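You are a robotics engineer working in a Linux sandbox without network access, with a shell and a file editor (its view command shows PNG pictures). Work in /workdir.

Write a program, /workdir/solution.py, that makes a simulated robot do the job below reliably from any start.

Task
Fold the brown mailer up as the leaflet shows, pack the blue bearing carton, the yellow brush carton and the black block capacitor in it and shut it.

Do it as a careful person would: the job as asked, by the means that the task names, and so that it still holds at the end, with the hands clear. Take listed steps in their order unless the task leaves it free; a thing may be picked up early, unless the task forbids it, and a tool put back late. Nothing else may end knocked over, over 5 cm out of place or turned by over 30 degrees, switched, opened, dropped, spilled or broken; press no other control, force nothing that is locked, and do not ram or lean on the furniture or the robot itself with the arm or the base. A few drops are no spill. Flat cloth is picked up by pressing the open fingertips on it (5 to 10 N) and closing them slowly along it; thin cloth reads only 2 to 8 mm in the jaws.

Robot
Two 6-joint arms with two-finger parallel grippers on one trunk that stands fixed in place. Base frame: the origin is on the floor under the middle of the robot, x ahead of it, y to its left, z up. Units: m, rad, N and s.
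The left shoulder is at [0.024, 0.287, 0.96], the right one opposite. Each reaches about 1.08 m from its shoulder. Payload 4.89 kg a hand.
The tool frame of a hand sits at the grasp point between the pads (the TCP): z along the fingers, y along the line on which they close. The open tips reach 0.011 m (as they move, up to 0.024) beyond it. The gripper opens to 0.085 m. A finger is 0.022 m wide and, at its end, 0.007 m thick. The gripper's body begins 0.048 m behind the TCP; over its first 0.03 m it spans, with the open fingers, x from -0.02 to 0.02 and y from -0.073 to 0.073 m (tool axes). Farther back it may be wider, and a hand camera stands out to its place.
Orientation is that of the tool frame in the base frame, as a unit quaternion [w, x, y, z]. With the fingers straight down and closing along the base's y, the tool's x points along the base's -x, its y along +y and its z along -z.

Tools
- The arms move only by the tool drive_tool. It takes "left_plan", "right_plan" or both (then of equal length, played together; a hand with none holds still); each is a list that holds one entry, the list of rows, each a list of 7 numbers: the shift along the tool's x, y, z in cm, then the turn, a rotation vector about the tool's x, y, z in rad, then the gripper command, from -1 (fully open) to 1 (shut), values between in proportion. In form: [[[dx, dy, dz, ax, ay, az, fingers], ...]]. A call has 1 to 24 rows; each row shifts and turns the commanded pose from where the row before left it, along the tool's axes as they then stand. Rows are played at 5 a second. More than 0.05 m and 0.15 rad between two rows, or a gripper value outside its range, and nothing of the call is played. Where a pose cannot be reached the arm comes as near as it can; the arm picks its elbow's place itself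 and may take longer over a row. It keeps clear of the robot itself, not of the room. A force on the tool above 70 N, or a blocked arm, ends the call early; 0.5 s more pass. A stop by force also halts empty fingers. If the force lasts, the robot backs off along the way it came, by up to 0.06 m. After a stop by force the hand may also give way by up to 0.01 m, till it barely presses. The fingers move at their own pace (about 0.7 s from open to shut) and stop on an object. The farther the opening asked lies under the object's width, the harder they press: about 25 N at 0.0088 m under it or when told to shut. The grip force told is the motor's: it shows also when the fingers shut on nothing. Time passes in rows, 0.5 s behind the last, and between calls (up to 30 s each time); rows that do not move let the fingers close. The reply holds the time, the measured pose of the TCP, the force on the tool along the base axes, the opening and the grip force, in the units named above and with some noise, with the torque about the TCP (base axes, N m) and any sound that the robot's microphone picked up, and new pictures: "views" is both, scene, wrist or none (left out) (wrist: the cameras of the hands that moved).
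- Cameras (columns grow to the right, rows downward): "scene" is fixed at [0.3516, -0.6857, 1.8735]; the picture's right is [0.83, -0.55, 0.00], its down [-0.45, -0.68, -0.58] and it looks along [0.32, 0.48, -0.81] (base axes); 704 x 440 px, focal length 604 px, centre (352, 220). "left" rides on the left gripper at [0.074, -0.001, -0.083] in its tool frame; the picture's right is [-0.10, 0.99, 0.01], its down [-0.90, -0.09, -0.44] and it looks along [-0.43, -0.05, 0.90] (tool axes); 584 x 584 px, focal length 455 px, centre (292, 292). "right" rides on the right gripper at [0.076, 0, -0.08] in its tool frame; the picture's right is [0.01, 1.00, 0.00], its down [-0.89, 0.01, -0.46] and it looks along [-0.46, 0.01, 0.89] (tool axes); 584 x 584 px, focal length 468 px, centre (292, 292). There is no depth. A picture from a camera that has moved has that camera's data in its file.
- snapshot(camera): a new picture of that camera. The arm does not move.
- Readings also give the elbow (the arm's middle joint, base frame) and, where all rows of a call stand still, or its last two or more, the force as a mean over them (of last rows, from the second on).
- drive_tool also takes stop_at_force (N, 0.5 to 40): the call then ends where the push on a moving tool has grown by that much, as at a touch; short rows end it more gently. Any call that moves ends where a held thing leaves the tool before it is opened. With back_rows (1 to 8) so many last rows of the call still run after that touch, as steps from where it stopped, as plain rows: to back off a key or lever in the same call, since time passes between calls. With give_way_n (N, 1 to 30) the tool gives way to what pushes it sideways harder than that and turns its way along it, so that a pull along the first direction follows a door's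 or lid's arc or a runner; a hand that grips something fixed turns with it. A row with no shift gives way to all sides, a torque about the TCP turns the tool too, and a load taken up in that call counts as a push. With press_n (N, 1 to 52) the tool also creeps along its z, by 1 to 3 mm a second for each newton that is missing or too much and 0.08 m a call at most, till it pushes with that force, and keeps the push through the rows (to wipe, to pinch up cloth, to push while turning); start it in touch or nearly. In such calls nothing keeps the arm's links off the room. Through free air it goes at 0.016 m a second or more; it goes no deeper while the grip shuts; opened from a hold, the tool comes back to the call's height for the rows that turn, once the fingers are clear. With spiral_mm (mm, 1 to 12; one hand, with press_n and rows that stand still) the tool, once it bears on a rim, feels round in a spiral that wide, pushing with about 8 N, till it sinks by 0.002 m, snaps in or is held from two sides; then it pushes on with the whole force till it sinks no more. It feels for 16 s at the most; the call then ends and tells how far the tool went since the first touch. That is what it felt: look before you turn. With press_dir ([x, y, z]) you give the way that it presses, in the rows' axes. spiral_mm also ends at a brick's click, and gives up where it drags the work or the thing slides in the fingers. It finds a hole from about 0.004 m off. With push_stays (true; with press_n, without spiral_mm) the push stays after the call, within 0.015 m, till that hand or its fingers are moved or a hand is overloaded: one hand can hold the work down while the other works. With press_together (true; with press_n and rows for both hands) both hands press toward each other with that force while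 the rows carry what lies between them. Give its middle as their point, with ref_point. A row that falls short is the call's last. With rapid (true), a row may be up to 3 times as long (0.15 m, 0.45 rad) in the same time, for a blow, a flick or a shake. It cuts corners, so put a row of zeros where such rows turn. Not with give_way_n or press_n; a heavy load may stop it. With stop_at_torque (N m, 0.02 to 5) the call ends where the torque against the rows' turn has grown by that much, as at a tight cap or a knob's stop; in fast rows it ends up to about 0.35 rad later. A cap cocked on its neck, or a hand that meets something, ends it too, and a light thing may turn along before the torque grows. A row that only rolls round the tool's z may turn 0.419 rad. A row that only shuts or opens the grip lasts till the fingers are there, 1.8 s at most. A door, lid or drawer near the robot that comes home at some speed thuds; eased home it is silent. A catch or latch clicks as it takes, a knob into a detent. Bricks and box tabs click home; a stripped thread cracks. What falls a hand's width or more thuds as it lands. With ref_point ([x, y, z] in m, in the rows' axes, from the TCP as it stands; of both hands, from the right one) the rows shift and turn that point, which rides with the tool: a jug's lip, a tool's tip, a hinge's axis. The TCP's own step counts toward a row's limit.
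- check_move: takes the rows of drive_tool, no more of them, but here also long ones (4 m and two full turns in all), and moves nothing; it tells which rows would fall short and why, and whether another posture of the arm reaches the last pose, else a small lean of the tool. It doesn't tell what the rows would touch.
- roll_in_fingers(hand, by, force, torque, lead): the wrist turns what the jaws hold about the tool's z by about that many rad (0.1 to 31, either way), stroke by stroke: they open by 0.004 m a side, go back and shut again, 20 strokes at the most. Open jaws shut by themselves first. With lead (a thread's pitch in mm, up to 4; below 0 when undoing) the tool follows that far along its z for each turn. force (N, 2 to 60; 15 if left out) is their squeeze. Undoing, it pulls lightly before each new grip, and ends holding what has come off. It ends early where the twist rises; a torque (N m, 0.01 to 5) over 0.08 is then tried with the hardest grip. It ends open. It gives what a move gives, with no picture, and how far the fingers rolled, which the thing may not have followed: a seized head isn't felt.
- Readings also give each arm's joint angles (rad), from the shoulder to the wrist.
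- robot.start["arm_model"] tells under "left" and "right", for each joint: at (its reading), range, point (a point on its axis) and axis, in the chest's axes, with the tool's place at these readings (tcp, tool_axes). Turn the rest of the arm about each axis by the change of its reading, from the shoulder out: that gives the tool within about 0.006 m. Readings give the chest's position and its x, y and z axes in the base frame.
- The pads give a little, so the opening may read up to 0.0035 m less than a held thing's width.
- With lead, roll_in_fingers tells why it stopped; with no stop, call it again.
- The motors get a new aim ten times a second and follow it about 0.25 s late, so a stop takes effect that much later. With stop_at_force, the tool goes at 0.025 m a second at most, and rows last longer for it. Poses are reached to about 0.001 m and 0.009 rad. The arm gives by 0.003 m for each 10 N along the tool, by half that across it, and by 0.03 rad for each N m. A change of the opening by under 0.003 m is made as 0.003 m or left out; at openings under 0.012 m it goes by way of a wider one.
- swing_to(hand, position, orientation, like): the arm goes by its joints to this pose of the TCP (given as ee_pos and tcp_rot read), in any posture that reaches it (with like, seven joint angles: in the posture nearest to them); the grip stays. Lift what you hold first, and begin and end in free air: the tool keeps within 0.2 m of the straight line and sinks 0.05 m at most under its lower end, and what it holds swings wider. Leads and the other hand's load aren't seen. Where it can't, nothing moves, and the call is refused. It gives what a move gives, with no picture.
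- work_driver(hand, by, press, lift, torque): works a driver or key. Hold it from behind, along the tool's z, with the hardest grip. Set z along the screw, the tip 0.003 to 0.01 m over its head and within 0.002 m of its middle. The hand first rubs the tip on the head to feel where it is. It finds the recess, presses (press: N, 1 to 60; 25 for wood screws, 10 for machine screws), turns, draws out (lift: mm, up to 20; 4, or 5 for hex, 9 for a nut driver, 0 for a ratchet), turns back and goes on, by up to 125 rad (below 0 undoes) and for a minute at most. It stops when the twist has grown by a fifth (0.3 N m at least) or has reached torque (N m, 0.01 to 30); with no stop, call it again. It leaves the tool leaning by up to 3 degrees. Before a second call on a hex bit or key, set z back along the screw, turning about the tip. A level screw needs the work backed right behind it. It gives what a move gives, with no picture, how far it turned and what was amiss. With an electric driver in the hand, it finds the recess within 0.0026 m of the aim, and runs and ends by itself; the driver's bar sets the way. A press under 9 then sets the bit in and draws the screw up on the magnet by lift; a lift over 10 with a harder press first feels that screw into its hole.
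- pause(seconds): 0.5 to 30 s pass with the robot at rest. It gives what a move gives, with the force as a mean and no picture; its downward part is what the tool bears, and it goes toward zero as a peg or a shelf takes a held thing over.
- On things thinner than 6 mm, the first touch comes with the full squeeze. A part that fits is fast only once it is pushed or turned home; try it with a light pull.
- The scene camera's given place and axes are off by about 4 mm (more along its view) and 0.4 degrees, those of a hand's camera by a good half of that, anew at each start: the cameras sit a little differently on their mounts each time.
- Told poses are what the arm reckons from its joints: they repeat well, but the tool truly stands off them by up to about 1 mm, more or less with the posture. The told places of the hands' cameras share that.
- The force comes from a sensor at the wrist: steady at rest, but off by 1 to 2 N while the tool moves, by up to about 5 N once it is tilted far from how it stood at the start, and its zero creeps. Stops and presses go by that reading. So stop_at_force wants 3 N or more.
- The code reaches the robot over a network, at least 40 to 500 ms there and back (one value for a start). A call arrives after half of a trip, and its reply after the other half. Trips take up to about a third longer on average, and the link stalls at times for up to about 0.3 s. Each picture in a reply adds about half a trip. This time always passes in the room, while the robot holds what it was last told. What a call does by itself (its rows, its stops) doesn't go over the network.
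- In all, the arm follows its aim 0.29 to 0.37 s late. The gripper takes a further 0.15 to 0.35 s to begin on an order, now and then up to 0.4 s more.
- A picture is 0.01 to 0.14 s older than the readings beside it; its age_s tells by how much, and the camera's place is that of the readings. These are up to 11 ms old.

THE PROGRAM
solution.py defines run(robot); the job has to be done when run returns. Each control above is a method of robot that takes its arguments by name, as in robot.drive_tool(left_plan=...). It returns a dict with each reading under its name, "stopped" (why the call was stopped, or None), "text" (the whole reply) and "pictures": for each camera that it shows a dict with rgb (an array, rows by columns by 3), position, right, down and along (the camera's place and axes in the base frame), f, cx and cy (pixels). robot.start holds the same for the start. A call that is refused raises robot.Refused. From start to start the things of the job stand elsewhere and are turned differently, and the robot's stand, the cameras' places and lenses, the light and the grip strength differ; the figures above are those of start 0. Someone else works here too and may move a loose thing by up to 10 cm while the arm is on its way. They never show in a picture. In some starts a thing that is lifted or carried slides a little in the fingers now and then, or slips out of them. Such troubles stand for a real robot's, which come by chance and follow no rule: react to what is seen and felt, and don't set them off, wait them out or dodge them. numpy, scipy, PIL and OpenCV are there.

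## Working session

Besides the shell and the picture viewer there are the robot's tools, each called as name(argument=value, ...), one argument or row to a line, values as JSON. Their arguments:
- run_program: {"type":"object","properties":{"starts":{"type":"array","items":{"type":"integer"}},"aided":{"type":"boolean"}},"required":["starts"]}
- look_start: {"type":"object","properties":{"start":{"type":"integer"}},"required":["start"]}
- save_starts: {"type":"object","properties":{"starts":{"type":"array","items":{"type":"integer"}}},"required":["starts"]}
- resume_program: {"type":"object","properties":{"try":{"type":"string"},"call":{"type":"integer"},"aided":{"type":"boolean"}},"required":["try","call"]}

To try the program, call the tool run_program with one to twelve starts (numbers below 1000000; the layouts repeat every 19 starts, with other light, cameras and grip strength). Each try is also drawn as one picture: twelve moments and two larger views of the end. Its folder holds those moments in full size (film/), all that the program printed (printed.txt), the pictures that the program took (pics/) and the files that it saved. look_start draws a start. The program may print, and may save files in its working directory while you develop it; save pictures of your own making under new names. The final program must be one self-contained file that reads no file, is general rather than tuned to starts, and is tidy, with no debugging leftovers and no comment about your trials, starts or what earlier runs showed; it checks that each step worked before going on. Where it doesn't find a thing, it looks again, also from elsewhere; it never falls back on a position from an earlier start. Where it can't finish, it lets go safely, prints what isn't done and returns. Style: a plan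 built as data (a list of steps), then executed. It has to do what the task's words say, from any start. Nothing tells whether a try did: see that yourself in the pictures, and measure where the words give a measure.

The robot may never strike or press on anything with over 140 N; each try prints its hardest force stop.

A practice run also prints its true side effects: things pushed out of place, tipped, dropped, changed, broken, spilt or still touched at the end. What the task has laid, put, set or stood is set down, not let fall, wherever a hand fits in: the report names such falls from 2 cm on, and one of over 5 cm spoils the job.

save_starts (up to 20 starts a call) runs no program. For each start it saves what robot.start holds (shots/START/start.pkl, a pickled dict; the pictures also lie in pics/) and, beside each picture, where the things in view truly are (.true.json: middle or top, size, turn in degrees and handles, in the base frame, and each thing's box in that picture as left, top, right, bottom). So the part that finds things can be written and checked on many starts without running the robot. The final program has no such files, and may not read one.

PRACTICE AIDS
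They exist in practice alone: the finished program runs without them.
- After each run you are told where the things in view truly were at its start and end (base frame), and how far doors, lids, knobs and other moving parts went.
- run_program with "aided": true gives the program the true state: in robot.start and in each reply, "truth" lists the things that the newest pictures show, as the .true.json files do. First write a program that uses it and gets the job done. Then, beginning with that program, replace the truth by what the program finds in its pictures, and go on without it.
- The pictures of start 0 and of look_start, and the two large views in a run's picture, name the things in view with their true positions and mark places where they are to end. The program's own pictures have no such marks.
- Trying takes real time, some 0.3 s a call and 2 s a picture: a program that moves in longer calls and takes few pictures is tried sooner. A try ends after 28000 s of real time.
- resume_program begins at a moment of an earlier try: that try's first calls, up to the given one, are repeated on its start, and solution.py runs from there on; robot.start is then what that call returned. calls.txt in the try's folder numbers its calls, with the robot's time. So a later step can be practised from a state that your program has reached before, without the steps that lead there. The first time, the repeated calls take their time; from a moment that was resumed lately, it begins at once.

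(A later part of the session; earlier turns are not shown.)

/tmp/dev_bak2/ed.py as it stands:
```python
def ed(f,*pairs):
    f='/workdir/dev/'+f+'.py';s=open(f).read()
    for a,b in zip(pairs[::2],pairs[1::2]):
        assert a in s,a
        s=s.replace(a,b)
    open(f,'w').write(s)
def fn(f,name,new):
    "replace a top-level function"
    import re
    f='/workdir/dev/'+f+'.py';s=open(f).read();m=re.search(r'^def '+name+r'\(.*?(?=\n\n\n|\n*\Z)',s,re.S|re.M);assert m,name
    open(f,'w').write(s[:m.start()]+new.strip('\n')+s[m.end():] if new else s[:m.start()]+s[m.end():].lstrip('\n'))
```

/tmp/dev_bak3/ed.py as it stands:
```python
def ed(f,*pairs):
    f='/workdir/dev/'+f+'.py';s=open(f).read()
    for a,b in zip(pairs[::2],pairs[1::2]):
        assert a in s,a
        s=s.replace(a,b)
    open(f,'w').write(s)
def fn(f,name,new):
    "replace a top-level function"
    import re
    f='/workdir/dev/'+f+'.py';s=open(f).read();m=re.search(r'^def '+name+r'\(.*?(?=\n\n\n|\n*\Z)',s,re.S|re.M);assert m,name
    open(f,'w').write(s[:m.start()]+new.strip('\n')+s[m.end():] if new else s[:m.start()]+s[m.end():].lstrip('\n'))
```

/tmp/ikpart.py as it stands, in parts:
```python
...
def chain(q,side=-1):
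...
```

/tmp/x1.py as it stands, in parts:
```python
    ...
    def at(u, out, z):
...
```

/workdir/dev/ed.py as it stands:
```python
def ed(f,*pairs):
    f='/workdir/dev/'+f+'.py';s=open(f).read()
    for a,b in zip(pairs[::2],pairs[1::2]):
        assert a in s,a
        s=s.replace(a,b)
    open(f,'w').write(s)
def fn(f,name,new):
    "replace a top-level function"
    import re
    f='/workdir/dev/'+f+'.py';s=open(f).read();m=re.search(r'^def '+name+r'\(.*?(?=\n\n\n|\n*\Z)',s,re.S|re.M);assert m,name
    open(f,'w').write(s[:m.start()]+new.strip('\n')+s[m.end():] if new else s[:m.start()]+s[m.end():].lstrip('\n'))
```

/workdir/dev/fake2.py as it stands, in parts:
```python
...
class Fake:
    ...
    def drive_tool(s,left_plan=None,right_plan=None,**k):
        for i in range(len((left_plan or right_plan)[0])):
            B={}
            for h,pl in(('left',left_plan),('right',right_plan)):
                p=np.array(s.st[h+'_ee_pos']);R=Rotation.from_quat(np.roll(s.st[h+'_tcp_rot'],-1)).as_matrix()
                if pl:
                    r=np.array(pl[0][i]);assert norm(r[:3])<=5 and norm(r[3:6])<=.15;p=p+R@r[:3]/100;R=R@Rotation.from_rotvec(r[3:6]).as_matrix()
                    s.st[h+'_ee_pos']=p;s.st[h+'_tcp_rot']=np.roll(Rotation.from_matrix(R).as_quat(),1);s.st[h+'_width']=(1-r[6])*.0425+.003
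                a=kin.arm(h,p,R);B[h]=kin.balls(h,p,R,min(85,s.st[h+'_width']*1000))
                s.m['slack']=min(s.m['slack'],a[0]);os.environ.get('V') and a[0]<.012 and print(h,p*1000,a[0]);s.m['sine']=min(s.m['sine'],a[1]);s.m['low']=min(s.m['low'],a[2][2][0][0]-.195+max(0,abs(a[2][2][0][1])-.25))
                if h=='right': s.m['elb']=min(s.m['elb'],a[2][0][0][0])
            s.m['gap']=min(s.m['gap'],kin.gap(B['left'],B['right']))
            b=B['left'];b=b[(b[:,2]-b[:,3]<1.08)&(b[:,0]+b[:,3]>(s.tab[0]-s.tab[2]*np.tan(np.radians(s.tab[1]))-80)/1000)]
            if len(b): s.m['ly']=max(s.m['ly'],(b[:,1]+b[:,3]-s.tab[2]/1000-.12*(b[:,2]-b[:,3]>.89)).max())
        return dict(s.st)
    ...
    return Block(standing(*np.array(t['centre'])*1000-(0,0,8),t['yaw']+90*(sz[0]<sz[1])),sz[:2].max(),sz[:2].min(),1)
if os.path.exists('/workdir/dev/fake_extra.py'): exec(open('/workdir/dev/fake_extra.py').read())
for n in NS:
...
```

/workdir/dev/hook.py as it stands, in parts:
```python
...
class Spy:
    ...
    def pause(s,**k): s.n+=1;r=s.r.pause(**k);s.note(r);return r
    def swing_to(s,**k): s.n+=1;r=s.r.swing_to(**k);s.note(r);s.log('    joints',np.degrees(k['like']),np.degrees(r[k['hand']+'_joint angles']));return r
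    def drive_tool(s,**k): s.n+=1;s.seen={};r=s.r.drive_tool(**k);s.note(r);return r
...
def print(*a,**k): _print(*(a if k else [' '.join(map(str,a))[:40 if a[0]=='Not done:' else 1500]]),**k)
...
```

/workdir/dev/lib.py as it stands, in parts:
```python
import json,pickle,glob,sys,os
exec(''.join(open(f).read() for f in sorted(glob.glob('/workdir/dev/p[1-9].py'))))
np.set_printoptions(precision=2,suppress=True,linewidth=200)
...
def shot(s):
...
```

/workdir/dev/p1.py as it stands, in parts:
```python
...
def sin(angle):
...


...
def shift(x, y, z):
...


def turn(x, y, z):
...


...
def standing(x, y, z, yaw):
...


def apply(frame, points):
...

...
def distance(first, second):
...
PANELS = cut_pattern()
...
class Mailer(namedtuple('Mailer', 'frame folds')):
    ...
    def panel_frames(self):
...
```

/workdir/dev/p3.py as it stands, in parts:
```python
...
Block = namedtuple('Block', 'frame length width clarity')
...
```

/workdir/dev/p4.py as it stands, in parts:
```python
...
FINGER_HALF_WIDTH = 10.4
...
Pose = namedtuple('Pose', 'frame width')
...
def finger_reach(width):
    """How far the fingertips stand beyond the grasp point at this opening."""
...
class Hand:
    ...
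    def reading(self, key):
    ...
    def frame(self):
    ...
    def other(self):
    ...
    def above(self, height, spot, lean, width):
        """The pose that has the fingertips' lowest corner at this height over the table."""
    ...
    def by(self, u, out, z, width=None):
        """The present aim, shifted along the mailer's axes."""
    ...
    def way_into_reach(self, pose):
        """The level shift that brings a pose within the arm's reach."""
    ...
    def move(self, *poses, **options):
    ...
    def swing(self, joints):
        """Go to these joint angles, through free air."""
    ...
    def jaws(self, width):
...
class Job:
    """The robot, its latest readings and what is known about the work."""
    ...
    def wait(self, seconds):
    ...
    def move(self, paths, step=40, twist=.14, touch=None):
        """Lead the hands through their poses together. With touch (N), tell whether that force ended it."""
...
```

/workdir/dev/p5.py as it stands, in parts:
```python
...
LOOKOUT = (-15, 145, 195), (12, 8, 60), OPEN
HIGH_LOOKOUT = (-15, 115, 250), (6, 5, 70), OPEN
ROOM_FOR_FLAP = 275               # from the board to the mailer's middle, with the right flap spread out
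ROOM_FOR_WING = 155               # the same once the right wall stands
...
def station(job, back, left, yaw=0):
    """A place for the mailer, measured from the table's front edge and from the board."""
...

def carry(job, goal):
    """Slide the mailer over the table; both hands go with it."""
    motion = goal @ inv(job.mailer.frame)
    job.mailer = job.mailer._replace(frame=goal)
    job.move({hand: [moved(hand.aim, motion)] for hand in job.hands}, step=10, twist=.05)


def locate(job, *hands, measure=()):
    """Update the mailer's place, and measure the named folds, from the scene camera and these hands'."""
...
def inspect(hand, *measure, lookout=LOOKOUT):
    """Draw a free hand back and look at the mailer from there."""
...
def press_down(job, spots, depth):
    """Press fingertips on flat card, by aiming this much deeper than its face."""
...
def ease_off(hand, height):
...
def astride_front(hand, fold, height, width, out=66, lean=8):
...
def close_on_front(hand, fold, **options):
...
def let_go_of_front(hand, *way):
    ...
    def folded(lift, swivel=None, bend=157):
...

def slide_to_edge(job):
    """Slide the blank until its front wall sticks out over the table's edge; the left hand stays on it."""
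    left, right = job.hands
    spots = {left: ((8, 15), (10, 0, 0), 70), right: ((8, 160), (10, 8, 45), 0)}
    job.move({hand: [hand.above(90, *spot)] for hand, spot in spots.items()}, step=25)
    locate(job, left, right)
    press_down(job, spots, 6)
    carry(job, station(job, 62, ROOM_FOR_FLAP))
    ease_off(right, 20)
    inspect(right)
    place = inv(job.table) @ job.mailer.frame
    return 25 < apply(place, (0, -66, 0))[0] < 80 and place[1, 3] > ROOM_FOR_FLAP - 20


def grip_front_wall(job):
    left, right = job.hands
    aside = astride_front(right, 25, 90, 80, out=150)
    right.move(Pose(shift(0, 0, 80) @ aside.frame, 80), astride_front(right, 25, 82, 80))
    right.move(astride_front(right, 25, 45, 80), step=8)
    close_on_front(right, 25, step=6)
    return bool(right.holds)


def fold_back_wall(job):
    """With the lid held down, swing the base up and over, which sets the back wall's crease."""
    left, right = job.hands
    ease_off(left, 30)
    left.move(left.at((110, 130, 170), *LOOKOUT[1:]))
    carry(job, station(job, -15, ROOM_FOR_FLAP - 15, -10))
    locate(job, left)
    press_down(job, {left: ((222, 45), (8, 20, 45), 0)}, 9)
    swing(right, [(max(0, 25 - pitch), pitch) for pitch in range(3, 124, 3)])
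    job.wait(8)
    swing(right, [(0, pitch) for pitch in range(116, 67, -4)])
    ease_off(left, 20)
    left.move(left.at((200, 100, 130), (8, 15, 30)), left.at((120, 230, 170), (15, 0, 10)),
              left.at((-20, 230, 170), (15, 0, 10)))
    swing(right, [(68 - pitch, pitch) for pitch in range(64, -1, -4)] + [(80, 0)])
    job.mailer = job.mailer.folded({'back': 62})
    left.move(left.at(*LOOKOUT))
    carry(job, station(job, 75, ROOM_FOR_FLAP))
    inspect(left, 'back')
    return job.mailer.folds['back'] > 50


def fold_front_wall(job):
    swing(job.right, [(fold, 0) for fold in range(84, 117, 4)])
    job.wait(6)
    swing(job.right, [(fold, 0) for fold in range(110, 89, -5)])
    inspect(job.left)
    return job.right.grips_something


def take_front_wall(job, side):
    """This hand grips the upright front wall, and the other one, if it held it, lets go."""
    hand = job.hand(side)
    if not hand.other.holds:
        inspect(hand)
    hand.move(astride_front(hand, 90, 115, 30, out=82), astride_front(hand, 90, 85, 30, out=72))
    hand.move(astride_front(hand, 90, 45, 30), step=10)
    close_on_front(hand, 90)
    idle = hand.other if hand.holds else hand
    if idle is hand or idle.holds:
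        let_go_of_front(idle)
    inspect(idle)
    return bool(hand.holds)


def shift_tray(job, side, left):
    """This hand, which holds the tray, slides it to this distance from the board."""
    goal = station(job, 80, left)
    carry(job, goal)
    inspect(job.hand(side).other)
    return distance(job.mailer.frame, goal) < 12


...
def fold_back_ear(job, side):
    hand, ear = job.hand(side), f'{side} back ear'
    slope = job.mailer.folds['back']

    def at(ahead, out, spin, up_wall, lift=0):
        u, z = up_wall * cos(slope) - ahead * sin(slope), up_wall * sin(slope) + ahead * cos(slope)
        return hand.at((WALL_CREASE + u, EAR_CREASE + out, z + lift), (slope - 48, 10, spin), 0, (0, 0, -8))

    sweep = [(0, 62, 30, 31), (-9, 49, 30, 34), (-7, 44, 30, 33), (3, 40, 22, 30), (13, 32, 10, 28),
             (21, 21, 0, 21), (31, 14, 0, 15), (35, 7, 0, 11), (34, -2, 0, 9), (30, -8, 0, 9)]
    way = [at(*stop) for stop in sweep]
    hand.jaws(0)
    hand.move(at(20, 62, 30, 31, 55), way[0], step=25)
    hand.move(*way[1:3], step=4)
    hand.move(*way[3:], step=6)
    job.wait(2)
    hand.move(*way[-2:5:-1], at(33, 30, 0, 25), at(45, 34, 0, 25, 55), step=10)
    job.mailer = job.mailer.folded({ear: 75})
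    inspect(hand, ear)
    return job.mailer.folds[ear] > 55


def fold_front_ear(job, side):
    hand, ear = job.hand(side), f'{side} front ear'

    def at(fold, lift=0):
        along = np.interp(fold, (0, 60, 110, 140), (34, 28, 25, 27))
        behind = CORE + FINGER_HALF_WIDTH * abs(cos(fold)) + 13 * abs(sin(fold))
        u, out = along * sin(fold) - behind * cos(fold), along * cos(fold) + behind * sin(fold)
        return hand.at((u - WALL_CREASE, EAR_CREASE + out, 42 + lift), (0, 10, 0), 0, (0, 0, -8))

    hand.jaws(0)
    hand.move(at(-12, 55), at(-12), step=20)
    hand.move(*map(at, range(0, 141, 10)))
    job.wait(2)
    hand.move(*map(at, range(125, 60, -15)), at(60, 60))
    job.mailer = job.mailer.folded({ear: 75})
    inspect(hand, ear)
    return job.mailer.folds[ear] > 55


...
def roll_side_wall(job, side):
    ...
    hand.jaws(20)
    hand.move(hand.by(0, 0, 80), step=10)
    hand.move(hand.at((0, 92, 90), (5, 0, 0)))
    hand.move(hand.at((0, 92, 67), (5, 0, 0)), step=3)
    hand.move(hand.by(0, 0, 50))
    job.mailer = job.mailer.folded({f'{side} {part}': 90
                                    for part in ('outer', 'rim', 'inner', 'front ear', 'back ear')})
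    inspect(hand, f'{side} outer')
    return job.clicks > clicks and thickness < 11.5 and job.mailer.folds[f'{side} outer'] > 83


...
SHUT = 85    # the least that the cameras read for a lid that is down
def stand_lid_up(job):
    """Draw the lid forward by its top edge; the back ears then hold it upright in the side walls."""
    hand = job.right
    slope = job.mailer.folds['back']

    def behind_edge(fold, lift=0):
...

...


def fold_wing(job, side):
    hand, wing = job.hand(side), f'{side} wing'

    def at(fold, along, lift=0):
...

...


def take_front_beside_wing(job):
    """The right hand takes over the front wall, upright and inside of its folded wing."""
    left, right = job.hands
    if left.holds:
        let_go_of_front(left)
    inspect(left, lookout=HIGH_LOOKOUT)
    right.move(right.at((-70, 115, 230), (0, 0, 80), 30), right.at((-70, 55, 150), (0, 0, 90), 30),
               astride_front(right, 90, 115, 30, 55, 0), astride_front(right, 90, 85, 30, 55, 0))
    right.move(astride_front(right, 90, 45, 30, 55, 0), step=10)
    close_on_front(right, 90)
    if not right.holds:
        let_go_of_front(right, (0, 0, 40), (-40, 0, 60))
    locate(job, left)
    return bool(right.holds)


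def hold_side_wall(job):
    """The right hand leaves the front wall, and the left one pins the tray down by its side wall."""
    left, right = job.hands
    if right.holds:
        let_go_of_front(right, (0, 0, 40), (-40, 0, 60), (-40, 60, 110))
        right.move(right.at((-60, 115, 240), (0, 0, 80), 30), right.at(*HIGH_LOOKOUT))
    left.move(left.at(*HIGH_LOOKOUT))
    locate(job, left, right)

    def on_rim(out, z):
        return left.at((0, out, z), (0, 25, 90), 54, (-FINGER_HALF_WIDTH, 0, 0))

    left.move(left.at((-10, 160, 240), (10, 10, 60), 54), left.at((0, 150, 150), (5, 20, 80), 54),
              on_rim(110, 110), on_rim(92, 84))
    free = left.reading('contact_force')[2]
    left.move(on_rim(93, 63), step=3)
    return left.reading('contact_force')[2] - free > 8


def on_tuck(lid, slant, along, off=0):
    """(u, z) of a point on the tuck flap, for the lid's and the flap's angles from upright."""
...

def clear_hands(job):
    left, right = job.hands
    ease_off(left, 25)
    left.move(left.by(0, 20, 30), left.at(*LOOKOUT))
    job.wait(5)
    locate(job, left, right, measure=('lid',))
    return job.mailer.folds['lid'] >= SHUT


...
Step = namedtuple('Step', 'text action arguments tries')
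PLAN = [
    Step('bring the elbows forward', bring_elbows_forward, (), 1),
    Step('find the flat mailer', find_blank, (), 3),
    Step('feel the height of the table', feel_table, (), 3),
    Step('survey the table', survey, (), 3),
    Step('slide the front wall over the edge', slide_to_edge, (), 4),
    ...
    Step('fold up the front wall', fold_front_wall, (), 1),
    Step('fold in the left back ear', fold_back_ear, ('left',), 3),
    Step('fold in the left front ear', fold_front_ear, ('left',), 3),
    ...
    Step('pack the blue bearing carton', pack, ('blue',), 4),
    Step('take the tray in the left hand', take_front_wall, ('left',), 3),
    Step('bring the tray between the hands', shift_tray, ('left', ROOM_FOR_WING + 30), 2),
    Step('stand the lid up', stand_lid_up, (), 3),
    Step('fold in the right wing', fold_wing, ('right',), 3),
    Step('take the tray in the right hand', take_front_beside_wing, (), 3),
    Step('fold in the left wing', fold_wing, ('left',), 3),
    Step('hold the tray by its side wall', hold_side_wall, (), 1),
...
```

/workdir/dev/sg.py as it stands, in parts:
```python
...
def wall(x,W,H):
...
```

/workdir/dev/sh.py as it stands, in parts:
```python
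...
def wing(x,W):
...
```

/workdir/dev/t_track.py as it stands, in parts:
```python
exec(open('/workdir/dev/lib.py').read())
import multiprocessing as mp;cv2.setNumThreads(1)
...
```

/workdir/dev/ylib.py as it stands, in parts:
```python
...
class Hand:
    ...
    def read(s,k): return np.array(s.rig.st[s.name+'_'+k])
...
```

```bash
cd /workdir && python3 - <<'EOF'
import sys;sys.path.insert(0,'dev')
from ed import *
ed('p5',"""        along = np.interp(fold, (0, 60, 110, 140), (34, 28, 25, 27))""","""        along = np.interp(fold, (0, 60, 110, 140, 160), (34, 28, 25, 27, 24))""",
"""    hand.move(*map(at, range(0, 141, 10)))
    job.wait(2)
    hand.move(*map(at, range(125, 60, -15)), at(60, 60))
    job.mailer = job.mailer.folded({ear: 75})
    inspect(hand, ear)
    return job.mailer.folds[ear] > 55
""","""    hand.move(*map(at, range(0, 161, 10)))
    job.wait(4)
    hand.move(*map(at, range(145, 60, -15)), at(60, 60))
    job.mailer = job.mailer.folded({ear: 85})
    inspect(hand, ear)
    return job.mailer.folds[ear] > 65
""",
"def fold_front_ear(job, side):\n",'def fold_front_ear(job, side):\n    """Overfold the ear till it stays square, since its lower edge would otherwise pin the side flap down."""\n',
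"job.mailer.folds[f'{side} outer'] > 83","job.mailer.folds[f'{side} outer'] > 70")
fn('p5','slide_to_edge','''
def slide_to_edge(job):
    """Slide the blank until its front wall sticks out over the table's edge; one hand stays on it."""
    lead, aid = job.lead, job.aid
    spots = {aid: ((8, 15), (10, 0, 0), 70), lead: ((8, 160), (10, 8, 45), 0)}
    job.move({hand: [hand.above(90, *spot)] for hand, spot in spots.items()}, step=25)
    locate(job, *job.hands)
    press_down(job, spots, 6)
    carry(job, station(job, 62, ROOM_FOR_FLAP))
    ease_off(lead, 20)
    inspect(lead)
    place = inv(job.table) @ job.mailer.frame
    return 25 < apply(place, (0, 66 * lead.side, 0))[0] < 80 and place[1, 3] > ROOM_FOR_FLAP - 20
''')
fn('p5','grip_front_wall','''
def grip_front_wall(job):
    hand = job.lead
    aside = astride_front(hand, 25, 90, 80, out=150)
    hand.move(Pose(shift(0, 0, 80) @ aside.frame, 80), astride_front(hand, 25, 82, 80))
    hand.move(astride_front(hand, 25, 45, 80), step=8)
    close_on_front(hand, 25, step=6)
    return bool(hand.holds)
''')
fn('p5','fold_back_wall','''
def fold_back_wall(job):
    """With the lid held down, swing the base up and over, which sets the back wall's crease."""
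    lead, aid = job.lead, job.aid
    ease_off(aid, 30)
    aid.move(aid.at((110, 130, 170), *LOOKOUT[1:]))
    carry(job, station(job, -15, ROOM_FOR_FLAP - 15, 10 * lead.side))
    locate(job, aid)
    press_down(job, {aid: ((222, 45), (8, 20, 45), 0)}, 9)
    swing(lead, [(max(0, 25 - pitch), pitch) for pitch in range(3, 124, 3)])
    job.wait(8)
    swing(lead, [(0, pitch) for pitch in range(116, 67, -4)])
    ease_off(aid, 20)
    aid.move(aid.at((200, 100, 130), (8, 15, 30)), aid.at((120, 230, 170), (15, 0, 10)),
             aid.at((-20, 230, 170), (15, 0, 10)))
    swing(lead, [(68 - pitch, pitch) for pitch in range(64, -1, -4)] + [(80, 0)])
    job.mailer = job.mailer.folded({'back': 62})
    aid.move(aid.at(*LOOKOUT))
    carry(job, tray_station(job, ROOM_FOR_FLAP))
    inspect(aid, 'back')
    return job.mailer.folds['back'] > 50
''')
fn('p5','fold_front_wall','''
def fold_front_wall(job):
    swing(job.lead, [(fold, 0) for fold in range(84, 117, 4)])
    job.wait(6)
    swing(job.lead, [(fold, 0) for fold in range(110, 89, -5)])
    inspect(job.aid)
    return job.lead.grips_something
''')
ed('p5','''def carry(job, goal):''','''def tray_station(job, left):
    """A place for the tray; a backhanded arm needs it turned toward its shoulder."""
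    return station(job, 78, left, 22 if job.aid.backhanded else 0)


def carry(job, goal):''',
'''    hand = job.hand(side)
    if not hand.other.holds:
        inspect(hand)
''','''    hand = job.hand(side)
    if hand.holds:
        return True
    if not hand.other.holds:
        inspect(hand)
''',
'''    goal = station(job, 80, left)
    carry(job, goal)
    inspect(job.hand(side).other)
    return distance(job.mailer.frame, goal) < 12
''','''    carry(job, tray_station(job, left))
    expected = job.mailer.frame
    inspect(job.hand(side).other)
    return distance(job.mailer.frame, expected) < 12
''',
'''    sweep = [(0, 62, 30, 31), (-9, 49, 30, 34), (-7, 44, 30, 33), (3, 40, 22, 30), (13, 32, 10, 28),
             (21, 21, 0, 21), (31, 14, 0, 15), (35, 7, 0, 11), (34, -2, 0, 9), (30, -8, 0, 9)]
    way = [at(*stop) for stop in sweep]
    hand.jaws(0)
    hand.move(at(20, 62, 30, 31, 55), way[0], step=25)
    hand.move(*way[1:3], step=4)
    hand.move(*way[3:], step=6)
    job.wait(2)
    hand.move(*way[-2:5:-1], at(33, 30, 0, 25), at(45, 34, 0, 25, 55), step=10)
''','''    sweep = [(3, 40, 22, 30), (13, 32, 10, 28), (21, 21, 0, 21), (31, 14, 0, 15), (35, 7, 0, 11), (34, -2, 0, 9),
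             (30, -8, 0, 9)]
    hand.jaws(0)
    hand.move(at(20, 62, 30, 31, 55), at(0, 62, 30, 31), step=25)
    hand.move(at(-9, 49, 30, 34), at(-7, 44, 30, 33), step=4)
    hand.move(*(at(*stop) for stop in sweep), step=6)
    job.wait(2)
    hand.move(*(at(*stop) for stop in sweep[-2:2:-1]), at(33, 30, 0, 25), at(45, 34, 0, 25, 55), step=10)
''',
"    hand = job.right\n","    hand = job.lead\n",
"    hand, wing = job.hand(side), f'{side} wing'\n","    hand = job.hand(side)\n    wing = f'{hand.name} wing'\n")
fn('p5','take_front_beside_wing','''
def take_front_beside_wing(job):
    """The lead hand takes over the front wall, upright and inside of its folded wing."""
    lead, aid = job.lead, job.aid
    if aid.holds:
        let_go_of_front(aid)
    inspect(aid, lookout=HIGH_LOOKOUT)
    lead.move(lead.at((-70, 115, 230), (0, 0, 80), 30), lead.at((-70, 55, 150), (0, 0, 90), 30),
              astride_front(lead, 90, 115, 30, 55, 0), astride_front(lead, 90, 85, 30, 55, 0))
    lead.move(astride_front(lead, 90, 45, 30, 55, 0), step=10)
    close_on_front(lead, 90)
    if not lead.holds:
        let_go_of_front(lead, (0, 0, 40), (-40, 0, 60))
    locate(job, aid)
    return bool(lead.holds)
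''')
fn('p5','hold_side_wall','''
def hold_side_wall(job):
    """The lead hand leaves the front wall, and the other one pins the tray down by its side wall."""
    lead, aid = job.lead, job.aid

    def on_rim(out, z):
        return aid.at((0, out, z), (0, 25, 90), 54, (-FINGER_HALF_WIDTH, 0, 0))

    if lead.holds:
        carry(job, aid.way_into_reach(on_rim(93, 63)) @ job.mailer.frame)
        let_go_of_front(lead, (0, 0, 40), (-40, 0, 60), (-40, 60, 110))
        lead.move(lead.at((-60, 115, 240), (0, 0, 80), 30), lead.at(*HIGH_LOOKOUT))
    aid.move(aid.at(*HIGH_LOOKOUT))
    locate(job, *job.hands)
    aid.move(aid.at((-10, 160, 240), (10, 10, 60), 54), aid.at((0, 150, 150), (5, 20, 80), 54),
             on_rim(110, 110), on_rim(92, 84))
    free = aid.reading('contact_force')[2]
    aid.move(on_rim(93, 63), step=3)
    return aid.reading('contact_force')[2] - free > 8
''')
fn('p5','clear_hands','''
def clear_hands(job):
    ease_off(job.aid, 25)
    job.aid.move(job.aid.by(0, 20, 30), job.aid.at(*LOOKOUT))
    job.wait(5)
    locate(job, *job.hands, measure=('lid',))
    return job.mailer.folds['lid'] >= SHUT
''')
ed('p5',"""    Step('fold in the left back ear',""","""    Step('have the mailer in the right hand', take_front_wall, ('right',), 3),
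    Step('fold in the left back ear',""",
"""    Step('take the tray in the left hand', take_front_wall, ('left',), 3),
    Step('bring the tray between the hands', shift_tray, ('left', ROOM_FOR_WING + 30), 2),""","""    Step('take the tray by its front wall', take_front_wall, ('aid',), 3),
    Step('bring the tray between the hands', shift_tray, ('aid', ROOM_FOR_WING + 30), 2),""",
"""    Step('fold in the right wing', fold_wing, ('right',), 3),
    Step('take the tray in the right hand', take_front_beside_wing, (), 3),
    Step('fold in the left wing', fold_wing, ('left',), 3),""","""    Step('fold in the first wing', fold_wing, ('lead',), 3),
    Step('take the tray in the other hand', take_front_beside_wing, (), 3),
    Step('fold in the second wing', fold_wing, ('aid',), 3),""")
EOF
cat > dev/fake3.py <<'EOF'
# dry run with exact IK: NS=[..] layouts; V=step numbers to print in detail
exec(open('/workdir/dev/lib.py').read())
sys.path.insert(0,'/workdir/dev');import kin,ik
np.set_printoptions(precision=0)
V=eval(os.environ.get('V','[]'))
def balls(q,side,w):
    c=ik.chain(q,side);P=[f[:3,3] for f in c];n=c[0][:3,1]*(-side);k=c[5][:3,0];z=c[7][:3,2];out=[]
    for a,b,r in((P[1],P[2],50),(P[2]+40*n,P[3],58),(P[3],P[4],42),(P[4]-50*n,P[5],42),(P[5]-50*k,P[6],42),(P[6]-50*z,P[7]-110*z,42)):
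        out+=[(*x,r) for x in np.linspace(a,b,int(norm(b-a)/20)+2)]
    rc=finger_reach(w);L=[(76,0,-84,19),(50,0,-98,10),(-40,8,-80,16),(-40,-8,-80,16),(-40,0,-100,20),(0,0,-85,35)]
    for s in(-1,1): L+=[(0,s*(w/2+5),rc-z,11) for z in(11,22,33)]+[(0,s*(w/2+18),rc-48,16),(0,s*(w/4+35),-48,15),(0,s*(50+w/12),-66-w/8,14)]
    return np.array(out+[(*apply(c[7],l[:3]),l[3]) for l in L])
class Fake:
    Refused=KeyError
    def __init__(s,n):
        s.start,s.th,s.m0=shot(n);s.th={**shot(n+1007 if n<12 else n+988)[1],**s.th};s.st=dict(s.start,text='',stopped=None);s.tab=kin.TAB[n];s.flip=n==9;s.clear()
        if n in(3,9): s.put('right',ik.fk((-150,-85,50,145,-90,30) if s.flip else (15,15,100,115,90,0)));s.start=dict(s.st)
    def put(s,h,T):
        side=1 if h=='left' else -1;fl=-1 if s.flip and side<0 else 1
        s.st[h+'_ee_pos']=T[:3,3]/1000;s.st[h+'_tcp_rot']=np.roll(Rotation.from_matrix(T[:3,:3]).as_quat(),1)
        q,slack=ik.ik(T,side,fl,fl);s.st[h+'_joint angles']=np.radians(np.insert(q,2,0));return q,slack,side,fl
    def clear(s): s.m=dict(slack=999,lim=999,sine=999,gap=999,ly=999,low=999,leaf=999,tab=999)
    def low(s,k,v): s.m[k]=min(s.m[k],v);s.now[k]=min(s.now.get(k,999),v)
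    def drive_tool(s,left_plan=None,right_plan=None,**k):
        s.now={};o=''
        for i in range(len((left_plan or right_plan)[0])):
            B={};o=''
            for h,pl in(('left',left_plan),('right',right_plan)):
                T=shift(*1000*np.array(s.st[h+'_ee_pos']));T[:3,:3]=Rotation.from_quat(np.roll(s.st[h+'_tcp_rot'],-1)).as_matrix()
                if pl:
                    r=np.array(pl[0][i])
                    if norm(r[:3])>5 or norm(r[3:6])>.15: print('ROW TOO LONG',step,h,r*10)
                    T=T@shift(*r[:3]*10)@turn(*np.degrees(r[3:6]));s.st[h+'_width']=(1-r[6])*.0425+.0035
                q,slack,side,fl=s.put(h,T);b=B[h]=balls(q,side,min(85,s.st[h+'_width']*1000))
                s.low('slack',slack+(28 if fl<0 else 0));s.low('lim',min(np.delete(np.minimum(q-ik.LO,ik.HI-q),2).min(),159-q[2])+(4.5 if fl<0 else 0));s.low('sine',100*abs(sin(q[4])))
                bb=b[np.hypot(b[:,0]-60,abs(b[:,1])-420)>260];bb=bb[bb[:,2]-bb[:,3]<1040]
                if len(bb): s.low('low',(bb[:,0]-bb[:,3]-153+np.maximum(0,abs(bb[:,1])-250)).min())
                front=s.tab[0]-b[:,1]*np.tan(np.radians(s.tab[1]));bb=b[:-18][(b[:,0]+b[:,3]>front)[:-18]]
                if len(bb): s.low('tab',(bb[:,2]-bb[:,3]).min()-s.m0.frame[2,3])
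                if s.flip:
                    z=b[:,2]-s.m0.frame[2,3];s.low('leaf',np.where(z<330,1082-.113*b[:,1]+.4*z-b[:,0]-b[:,3],999).min())
                o+=f' {h[0]}{apply(T,(0,0,24))-(0,0,s.m0.frame[2,3])} z{T[:2,2]*57}'+(f' q{q}' if fl<0 or not s.flip else '')
            s.low('gap',kin.gap(B['left'],B['right']))
            b=B['left'];b=b[(b[:,2]-b[:,3]<1080)&(b[:,0]+b[:,3]>s.tab[0]-s.tab[2]*np.tan(np.radians(s.tab[1]))-80)]
            if len(b): s.low('ly',-(b[:,1]+b[:,3]-s.tab[2]-120*(b[:,2]-b[:,3]>890)).max())
        if s.flip and job.table is not None:
            fr=job.mailer.panel_frames();P=np.vstack([apply(f,p.outline) for f,p in zip(fr,PANELS.values())])-(0,0,s.m0.frame[2,3]);lo=P[(P[:,2]<35)&(P[:,0]>680)]
            for k,v in(('mleaf',(1082-.113*P[:,1]+.4*P[:,2]-P[:,0]).min()),('mboard',(lo[:,1]+100-.187*(lo[:,0]-700)).min()),('mleft',540-P[:,1].max()),('mfront',job.mailer.frame[0,3]-646+.05*job.mailer.frame[1,3]-30)): s.m.setdefault(k,999);s.low(k,v)
        if step in V: print('    ',job.mailer.frame[:2,3],o,bad(s.now))
        return dict(s.st)
    def pause(s,seconds): return dict(s.st)
LIM=dict(slack=30,lim=5,sine=50,gap=30,ly=20,low=20,leaf=25,tab=20,mleaf=25,mboard=15,mleft=10,mfront=10)
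def bad(m): return ' '.join(f'{k}={v:.0f}' for k,v in m.items() if v<LIM[k])
NS=eval(os.environ.get('NS','[i for i in range(19) if i!=9]'));logs=[]
Job.view=lambda *a:None;locate=lambda *a,**k:None;agreement=lambda *a:999;learn_tints=lambda *a:None
refine=track=lambda v,m,*a,**k:m;search=lambda *a:f.m0;offset_in_jaws=lambda *a:0;colour_of=lambda *a:None;fit_block=lambda v,s,c:find_thing(v,c);find_blocks=lambda v,c,fl,*a:[Block(fl@shift(0,dict(yellow=52,black=-52,blue=0)[c],0),1,1,1)]
find_table_edge=lambda *a:standing(f.tab[0],0,f.m0.frame[2,3],f.tab[1]);find_board_edge=lambda *a:f.tab[3]-100*sin(f.tab[1])
def find_thing(v,c,*a):
    t=[t for n,t in f.th.items() if n.startswith(c) and 'size' in t][0];sz=np.array(t['size'])*1000
    return Block(standing(*np.array(t['centre'])*1000-(0,0,8),t['yaw']+90*(sz[0]<sz[1])),sz[:2].max(),sz[:2].min(),1)
if os.path.exists('/workdir/dev/fake_extra.py'): exec(open('/workdir/dev/fake_extra.py').read())
exec(os.environ.get('X',''))
for n in NS:
    f=Fake(n);job=Job(f);logs.append([])
    if f.flip: job.lead,job.aid=job.hands
    for step,st in enumerate(PLAN):
        if step>int(os.environ.get('TO',99)): break
        if step and not(f.flip and st.action is pack and os.environ.get('NOPACK')):
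            if st.action(job,*st.arguments) is False and st.action is pack: st.action(job,*st.arguments)
        if len(NS)==1: print(step,st.text,job.mailer and job.mailer.frame[:2,3],bad(f.m))
        logs[-1].append(f.m);f.clear()
        if st.action is feel_table: job.mailer=f.m0
for i,st in enumerate(PLAN[:len(logs[0])] if len(NS)>1 else ()):
    o=''
    for k in logs[0][i]:
        v=np.array([l[i][k] for l in logs]);o+=''.join(f' {k} {v[j]:.0f}@{NS[j]}' for j in v.argsort()[:2] if v[j]<LIM[k])
    if o: print(i,st.text,o)
EOF
cat dev/fake_extra.py 2>/dev/null; export OMP_NUM_THREADS=1; time python3 dev/fake3.py; NS=[9] NOPACK=1 python3 dev/fake3.py
```

```text
2 feel the height of the table  low -18@13 low -12@15
3 survey the table  low 6@8
4 slide the front wall over the edge  low -4@8
5 grip the front wall  low -96@3 low -71@1
6 fold up the back wall  slack -13@3 slack 10@2 low -116@3 low -102@1
7 fold up the front wall  low -4@3 low 12@2
23 pack the black block capacitor  slack 22@2 slack 22@16 low -51@3 low -38@4
24 pack the blue bearing carton  slack 22@11 slack 29@7 low -46@3
30 fold in the second wing  gap 28@5 gap 28@13
0 bring the elbows forward None 
1 find the flat mailer [753. 157.] 
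2 feel the height of the table [753. 157.] 
3 survey the table [753. 157.] 
4 slide the front wall over the edge [699. 178.] mboard=-4
5 grip the front wall [699. 178.] gap=14
6 fold up the back wall [715. 179.] lim=4 gap=10 low=15 mfront=-45
7 fold up the front wall [715. 179.] 
8 have the mailer in the right hand [789. 229.] 
9 fold in the left back ear [789. 229.] 
10 fold in the left front ear [789. 229.] 
11 pass the mailer to the left hand [789. 229.] 
12 fold in the right back ear [801. 238.] 
13 fold in the right front ear [783. 227.] 
14 lift the right side flap [797. 218.] slack=-44 lim=-0 ly=-12 mleaf=-36 mleft=-33
15 roll the right side wall in [772. 208.] gap=15
16 make room at the left [721.  59.] 
17 pass the mailer to the right hand [855. 124.] 
18 lift the left side flap [858. 126.] gap=-34
19 roll the left side wall in [858. 126.] 
20 make room beside the board [793. 228.] 
21 let the tray stand by itself [793. 228.] 
22 pack the yellow brush carton [793. 228.] 
23 pack the black block capacitor [793. 228.] 
24 pack the blue bearing carton [793. 228.] 
25 take the tray by its front wall [793. 228.] 
26 bring the tray between the hands [832. 164.] 
27 stand the lid up [832. 164.] 
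28 fold in the first wing [832. 164.] 
29 take the tray in the other hand [832. 164.] 
30 fold in the second wing [890. 192.] gap=28
31 hold the tray by its side wall [807. 155.] 
32 bend the tuck flap [807. 155.] gap=-22
33 crease the tuck flap [807. 155.] gap=6
34 shut the lid [807. 155.] gap=-22
35 press the lid home [807. 155.] 
36 take the hands away [807. 155.] 
real	0m52.924s
user	0m52.158s
sys	0m0.182s
```

```bash
cd /workdir && export OMP_NUM_THREADS=1; NS=[3] V=[6,23] TO=23 python3 dev/fake3.py | grep -E 'low|slack' | cut -c1-230; NS=[9] NOPACK=1 V=[6,14,18,32] python3 dev/fake3.py | grep -E '^ |^(6|14|18|32) '| cut -c1-200
```

```text
5 grip the front wall [641. 181.] low=-96
     [641. 181.]  l[649. 197.  21.] z[10.  1.] q[ 10.  35. 109. 154.  92.  14.] r[565. 108.  21.] z[50. 12.] q[ 46.  64. 102. 227. 119. -72.] low=-85
     [641. 181.]  l[742. 319. 158.] z[12. -7.] q[ -6.  27.  97. 136.  82. -60.] r[565. 108.  21.] z[50. 12.] q[ 46.  64. 102. 227. 119. -72.] low=-85
     [612. 159.]  l[735. 277. 158.] z[11. -9.] q[ -3.  27.  97. 135.  80. -67.] r[524. 101.  21.] z[52.  3.] q[ 52.  63. 102. 221. 133. -61.] low=-114
     [612. 159.]  l[837. 185.  11.] z[  6. -20.] q[  1.  54.  74. 135.  69. -48.] r[524. 101.  21.] z[52.  3.] q[ 52.  63. 102. 221. 133. -61.] low=-114
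     [612. 159.]  l[836. 185.  -2.] z[  6. -20.] q[  1.  55.  75. 136.  69. -48.] r[524. 101.  21.] z[52.  3.] q[ 52.  63. 102. 221. 133. -61.] low=-114
     [612. 159.]  l[836. 185.  -2.] z[  6. -20.] q[  1.  55.  75. 136.  69. -48.] r[608.  93. 123.] z[18.  6.] q[ 35.  36.  91. 146.  95. -52.] low=-116
     [612. 159.]  l[836. 185.  -2.] z[  6. -20.] q[  1.  55.  75. 136.  69. -48.] r[717.  84. 109.] z[-30.  11.] q[ 21.  80.   0.  53.  69. -66.] slack=-13 low=9
     [612. 159.]  l[836. 185.  -2.] z[  6. -20.] q[  1.  55.  75. 136.  69. -48.] r[600.  94. 120.] z[22.  6.] q[ 36.  36.  94. 152.  98. -52.] slack=23 low=16
6 fold up the back wall [657. 182.] slack=-13 low=-116
7 fold up the front wall [657. 182.] low=-4
22 pack the yellow brush carton [657. 182.] 
     [657. 182.]  l[633. 324. 183.] z[12. -7.] q[ -8.  12. 114. 138.  81. -62.] r[ 871. -127.  104.] z[0. 0.] q[ 11.  60.  42. 102.  90.  11.] slack=28
     [657. 182.]  l[578. 436. 188.] z[15.  1.] q[-19.   3. 125. 142.  86. -43.] r[664. 134.  30.] z[  2. -21.] q[ 39.  68.  36.  91. 108.  36.] low=-50
     [657. 182.]  l[578. 436. 188.] z[15.  1.] q[-19.   3. 125. 142.  86. -43.] r[664. 134.  13.] z[  2. -21.] q[ 39.  69.  36.  93. 108.  36.] low=-48
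     [657. 182.]  l[578. 436. 188.] z[15.  1.] q[-19.   3. 125. 142.  86. -43.] r[664. 134.  13.] z[  2. -21.] q[ 39.  69.  36.  93. 108.  36.] low=-47
     [657. 182.]  l[578. 436. 188.] z[15.  1.] q[-19.   3. 125. 142.  86. -43.] r[659. 183. 104.] z[0. 0.] q[ 36.  58.  46. 104.  90.  31.] low=-51
23 pack the black block capacitor [657. 182.] slack=28 low=-51
     [699. 178.]  l[613. 239.  21.] z[52. -5.] r[705. 162.  21.] z[-12.  -2.] q[-132.  -90.   10.  111.  -98.   44.] 
     [719. 193.]  l[633. 255.  21.] z[52. -5.] r[837.  71. 157.] z[7. 8.] q[-140.  -93.   34.  110.  -92.  -22.] 
     [623. 159.]  l[527. 205.  21.] z[52.  4.] r[757.  59. 158.] z[-10.  10.] q[-141.  -93.   37.  125. -104.  -32.] low=15 mfront=-45
     [626. 161.]  l[531. 207.  21.] z[52.  4.] r[853. 167.  11.] z[ 3. 21.] q[-139.  -94.   10.   79. -104.  -15.] low=15 mfront=-42
     [627. 161.]  l[532. 207.  21.] z[52.  4.] r[853. 167.  -2.] z[ 3. 21.] q[-139.  -95.   10.   78. -104.  -15.] lim=4 low=18 mfront=-41
     [627. 161.]  l[572. 216.  99.] z[38.  1.] r[853. 167.  -2.] z[ 3. 21.] q[-139.  -95.   10.   78. -104.  -15.] lim=4 low=15 mfront=-41
     [627. 161.]  l[643. 233. 129.] z[ 6. -7.] r[853. 167.  -2.] z[ 3. 21.] q[-139.  -95.   10.   78. -104.  -15.] lim=4 gap=10 mfront=-41
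     [627. 161.]  l[718. 250. 111.] z[-27. -14.] r[853. 167.  -2.] z[ 3. 21.] q[-139.  -95.   10.   78. -104.  -15.] lim=4 gap=10 mfront=-41
     [627. 161.]  l[721. 251. 109.] z[-28. -15.] r[853. 167.  -2.] z[ 3. 21.] q[-139.  -95.   10.   78. -104.  -15.] lim=4 mfront=-41
     [627. 161.]  l[618. 227. 125.] z[17. -4.] r[853. 167.  -2.] z[ 3. 21.] q[-139.  -95.   10.   78. -104.  -15.] lim=4 gap=10 mfront=-41
     [627. 161.]  l[606. 224. 120.] z[22. -3.] r[853. 167.  -2.] z[ 3. 21.] q[-139.  -95.   10.   78. -104.  -15.] lim=4 gap=20 mfront=-41
     [627. 161.]  l[606. 224. 120.] z[22. -3.] r[853. 167.  18.] z[ 3. 21.] q[-139.  -94.   10.   80. -104.  -15.] lim=5 gap=29 mfront=-41
     [714. 205.]  l[611. 227. 120.] z[22. -3.] r[801. -33. 170.] z[-8.  3.] q[-146.  -89.   33.  128.  -97.   12.] 
     [714. 205.]  l[693. 268. 120.] z[22. -3.] r[747. -23. 170.] z[-13.   3.] q[-144.  -93.   43.  138. -100.   13.] 
     [714. 205.]  l[651. 259.  46.] z[11. -6.] r[747. -23. 170.] z[-13.   3.] q[-144.  -93.   43.  138. -100.   13.] 
     [714. 205.]  l[651. 259.  46.] z[11. -6.] r[730.  63. 183.] z[-12.  10.] q[-140.  -93.   41.  130. -106.  -31.] 
     [715. 179.]  l[642. 218.  46.] z[12. -3.] r[759.  43. 183.] z[-14.   8.] q[-142.  -86.   25.  126. -105.  -46.] 
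     [715. 179.]  l[642. 218.  46.] z[12. -3.] r[760.  44. 183.] z[-9. 12.] q[-142.  -93.   40.  127. -106.  -45.] 
6 fold up the back wall [715. 179.] lim=4 gap=10 low=15 mfront=-45
     [783. 227.]  l[718. 269.  47.] z[ 3. -7.] r[833.  92. 183.] z[ 7. 12.] q[-139.  -91.   33.  108.  -94.  -44.] 
     [967. 335.]  l[902. 377.  47.] z[ 3. -7.] r[995. 103.  37.] z[33. 15.] q[-141.  -98.   10.   53.  -81.  -80.] lim=2 mleaf=-36 mleft=-33
     [967. 335.]  l[926. 388.  77.] z[-18. -17.] r[994. 103.  37.] z[33. 15.] q[-141.  -98.   10.   53.  -81.  -80.] slack=-44 lim=2 ly=-12 mleaf=-36 mleft=-33
     [924. 310.]  l[883. 364.  77.] z[-18. -17.] r[995.  98.  12.] z[33. 15.] q[-142. -100.   10.   51.  -81.  -80.] slack=-40 lim=-0 ly=-11 mleaf=10 mleft=-8
     [924. 310.]  l[858. 352.  46.] z[ 4. -7.] r[995.  98.  12.] z[33. 15.] q[-142. -100.   10.   51.  -81.  -80.] slack=14 lim=-0 ly=8 mleaf=10 mleft=-8
     [918. 306.]  l[852. 348.  46.] z[ 4. -7.] r[937. 205. 125.] z[36. 15.] q[-133.  -93.   10.   56.  -74.  -75.] lim=-0 mleaf=17 mleft=-4
     [925. 311.]  l[859. 353.  46.] z[ 4. -7.] r[994. 103.  35.] z[33. 15.] q[-141.  -98.   10.   53.  -81.  -79.] lim=1 mleaf=9 mleft=-9
     [798. 219.]  l[831. 330.  46.] z[ 4. -7.] r[892. 136. 125.] z[19.  8.] q[-137.  -87.   10.   84.  -83.  -49.] lim=2
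     [798. 219.]  l[732. 261.  46.] z[ 4. -7.] r[791. 136. 103.] z[-3.  7.] q[-137.  -85.   10.  103.  -98.  -31.] 
     [798. 219.]  l[732. 261.  46.] z[ 4. -7.] r[791. 136.  83.] z[-3.  7.] q[-137.  -88.   14.  103.  -98.  -31.] 
     [797. 218.]  l[731. 260.  46.] z[ 4. -7.] r[790. 135. 143.] z[-2.  7.] q[-136.  -82.   10.  104.  -96.  -31.] 
     [797. 218.]  l[731. 260.  46.] z[ 4. -7.] r[846.  83. 183.] z[ 7. 12.] q[-140.  -90.   29.  106.  -95.  -45.] 
14 lift the right side flap [797. 218.] slack=-44 lim=-0 ly=-12 mleaf=-36 mleft=-33
     [855. 124.]  l[783. 249. 183.] z[14. -2.] r[845.  47.  47.] z[-3.  7.] q[-143.  -93.   20.  105.  -98.  -78.] 
     [855. 124.]  l[695. 294.  37.] z[33. 15.] r[845.  47.  47.] z[-3.  7.] q[-143.  -93.   20.  105.  -98.  -78.] 
     [728.  56.]  l[568. 226.  37.] z[33. 15.] r[743. -10.  77.] z[-25.  -3.] q[-144.  -86.   10.  128. -103.  -79.] 
     [728.  56.]  l[611. 247.  12.] z[33. 15.] r[743. -10.  77.] z[-25.  -3.] q[-144.  -86.   10.  128. -103.  -79.] 
     [858. 126.]  l[741. 316.  12.] z[33. 15.] r[848.  48.  46.] z[-3.  7.] q[-143.  -93.   19.  104.  -98.  -78.] 
     [858. 126.]  l[793. 205. 125.] z[33. 15.] r[848.  48.  46.] z[-3.  7.] q[-143.  -93.   19.  104.  -98.  -78.] gap=-34
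     [858. 126.]  l[743. 311.  35.] z[33. 15.] r[848.  48.  46.] z[-3.  7.] q[-143.  -93.   19.  104.  -98.  -78.] gap=-23
     [858. 126.]  l[738. 220. 125.] z[15.  6.] r[848.  48.  46.] z[-3.  7.] q[-143.  -93.   19.  104.  -98.  -78.] gap=21
     [858. 126.]  l[790. 173. 103.] z[ 3. -7.] r[848.  48.  46.] z[-3.  7.] q[-143.  -93.   19.  104.  -98.  -78.] gap=22
     [858. 126.]  l[790. 173.  83.] z[ 3. -7.] r[848.  48.  46.] z[-3.  7.] q[-143.  -93.   19.  104.  -98.  -78.] 
     [858. 126.]  l[790. 173. 143.] z[ 3. -7.] r[848.  48.  46.] z[-3.  7.] q[-143.  -93.   19.  104.  -98.  -78.] 
     [858. 126.]  l[786. 250. 183.] z[14. -2.] r[848.  48.  46.] z[-3.  7.] q[-143.  -93.   19.  104.  -98.  -78.] 
18 lift the left side flap [858. 126.] gap=-34
     [807. 155.]  l[839. 180. 239.] z[0. 0.] r[849.  63.  55.] z[-10.  22.] q[-147.  -91.   11.   97. -115.  -81.] 
     [807. 155.]  l[839. 180. 187.] z[0. 0.] r[849.  63.  55.] z[-10.  22.] q[-147.  -91.   11.   97. -115.  -81.] 
     [807. 155.]  l[839. 180. 187.] z[0. 0.] r[849.  63.  55.] z[-10.  22.] q[-147.  -91.   11.   97. -115.  -81.] 
     [807. 155.]  l[806. 165. 170.] z[45. 21.] r[849.  63.  55.] z[-10.  22.] q[-147.  -91.   11.   97. -115.  -81.] gap=-22
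     [807. 155.]  l[820. 172. 182.] z[27. 13.] r[849.  63.  55.] z[-10.  22.] q[-147.  -91.   11.   97. -115.  -81.] gap=-22
     [807. 155.]  l[820. 172. 182.] z[27. 13.] r[849.  63.  55.] z[-10.  22.] q[-147.  -91.   11.   97. -115.  -81.] gap=5
     [807. 155.]  l[798. 161. 246.] z[22. 10.] r[849.  63.  55.] z[-10.  22.] q[-147.  -91.   11.   97. -115.  -81.] gap=4
     [807. 155.]  l[746. 252. 237.] z[ 7. -2.] r[849.  63.  55.] z[-10.  22.] q[-147.  -91.   11.   97. -115.  -81.] gap=23
32 bend the tuck flap [807. 155.] gap=-22
```

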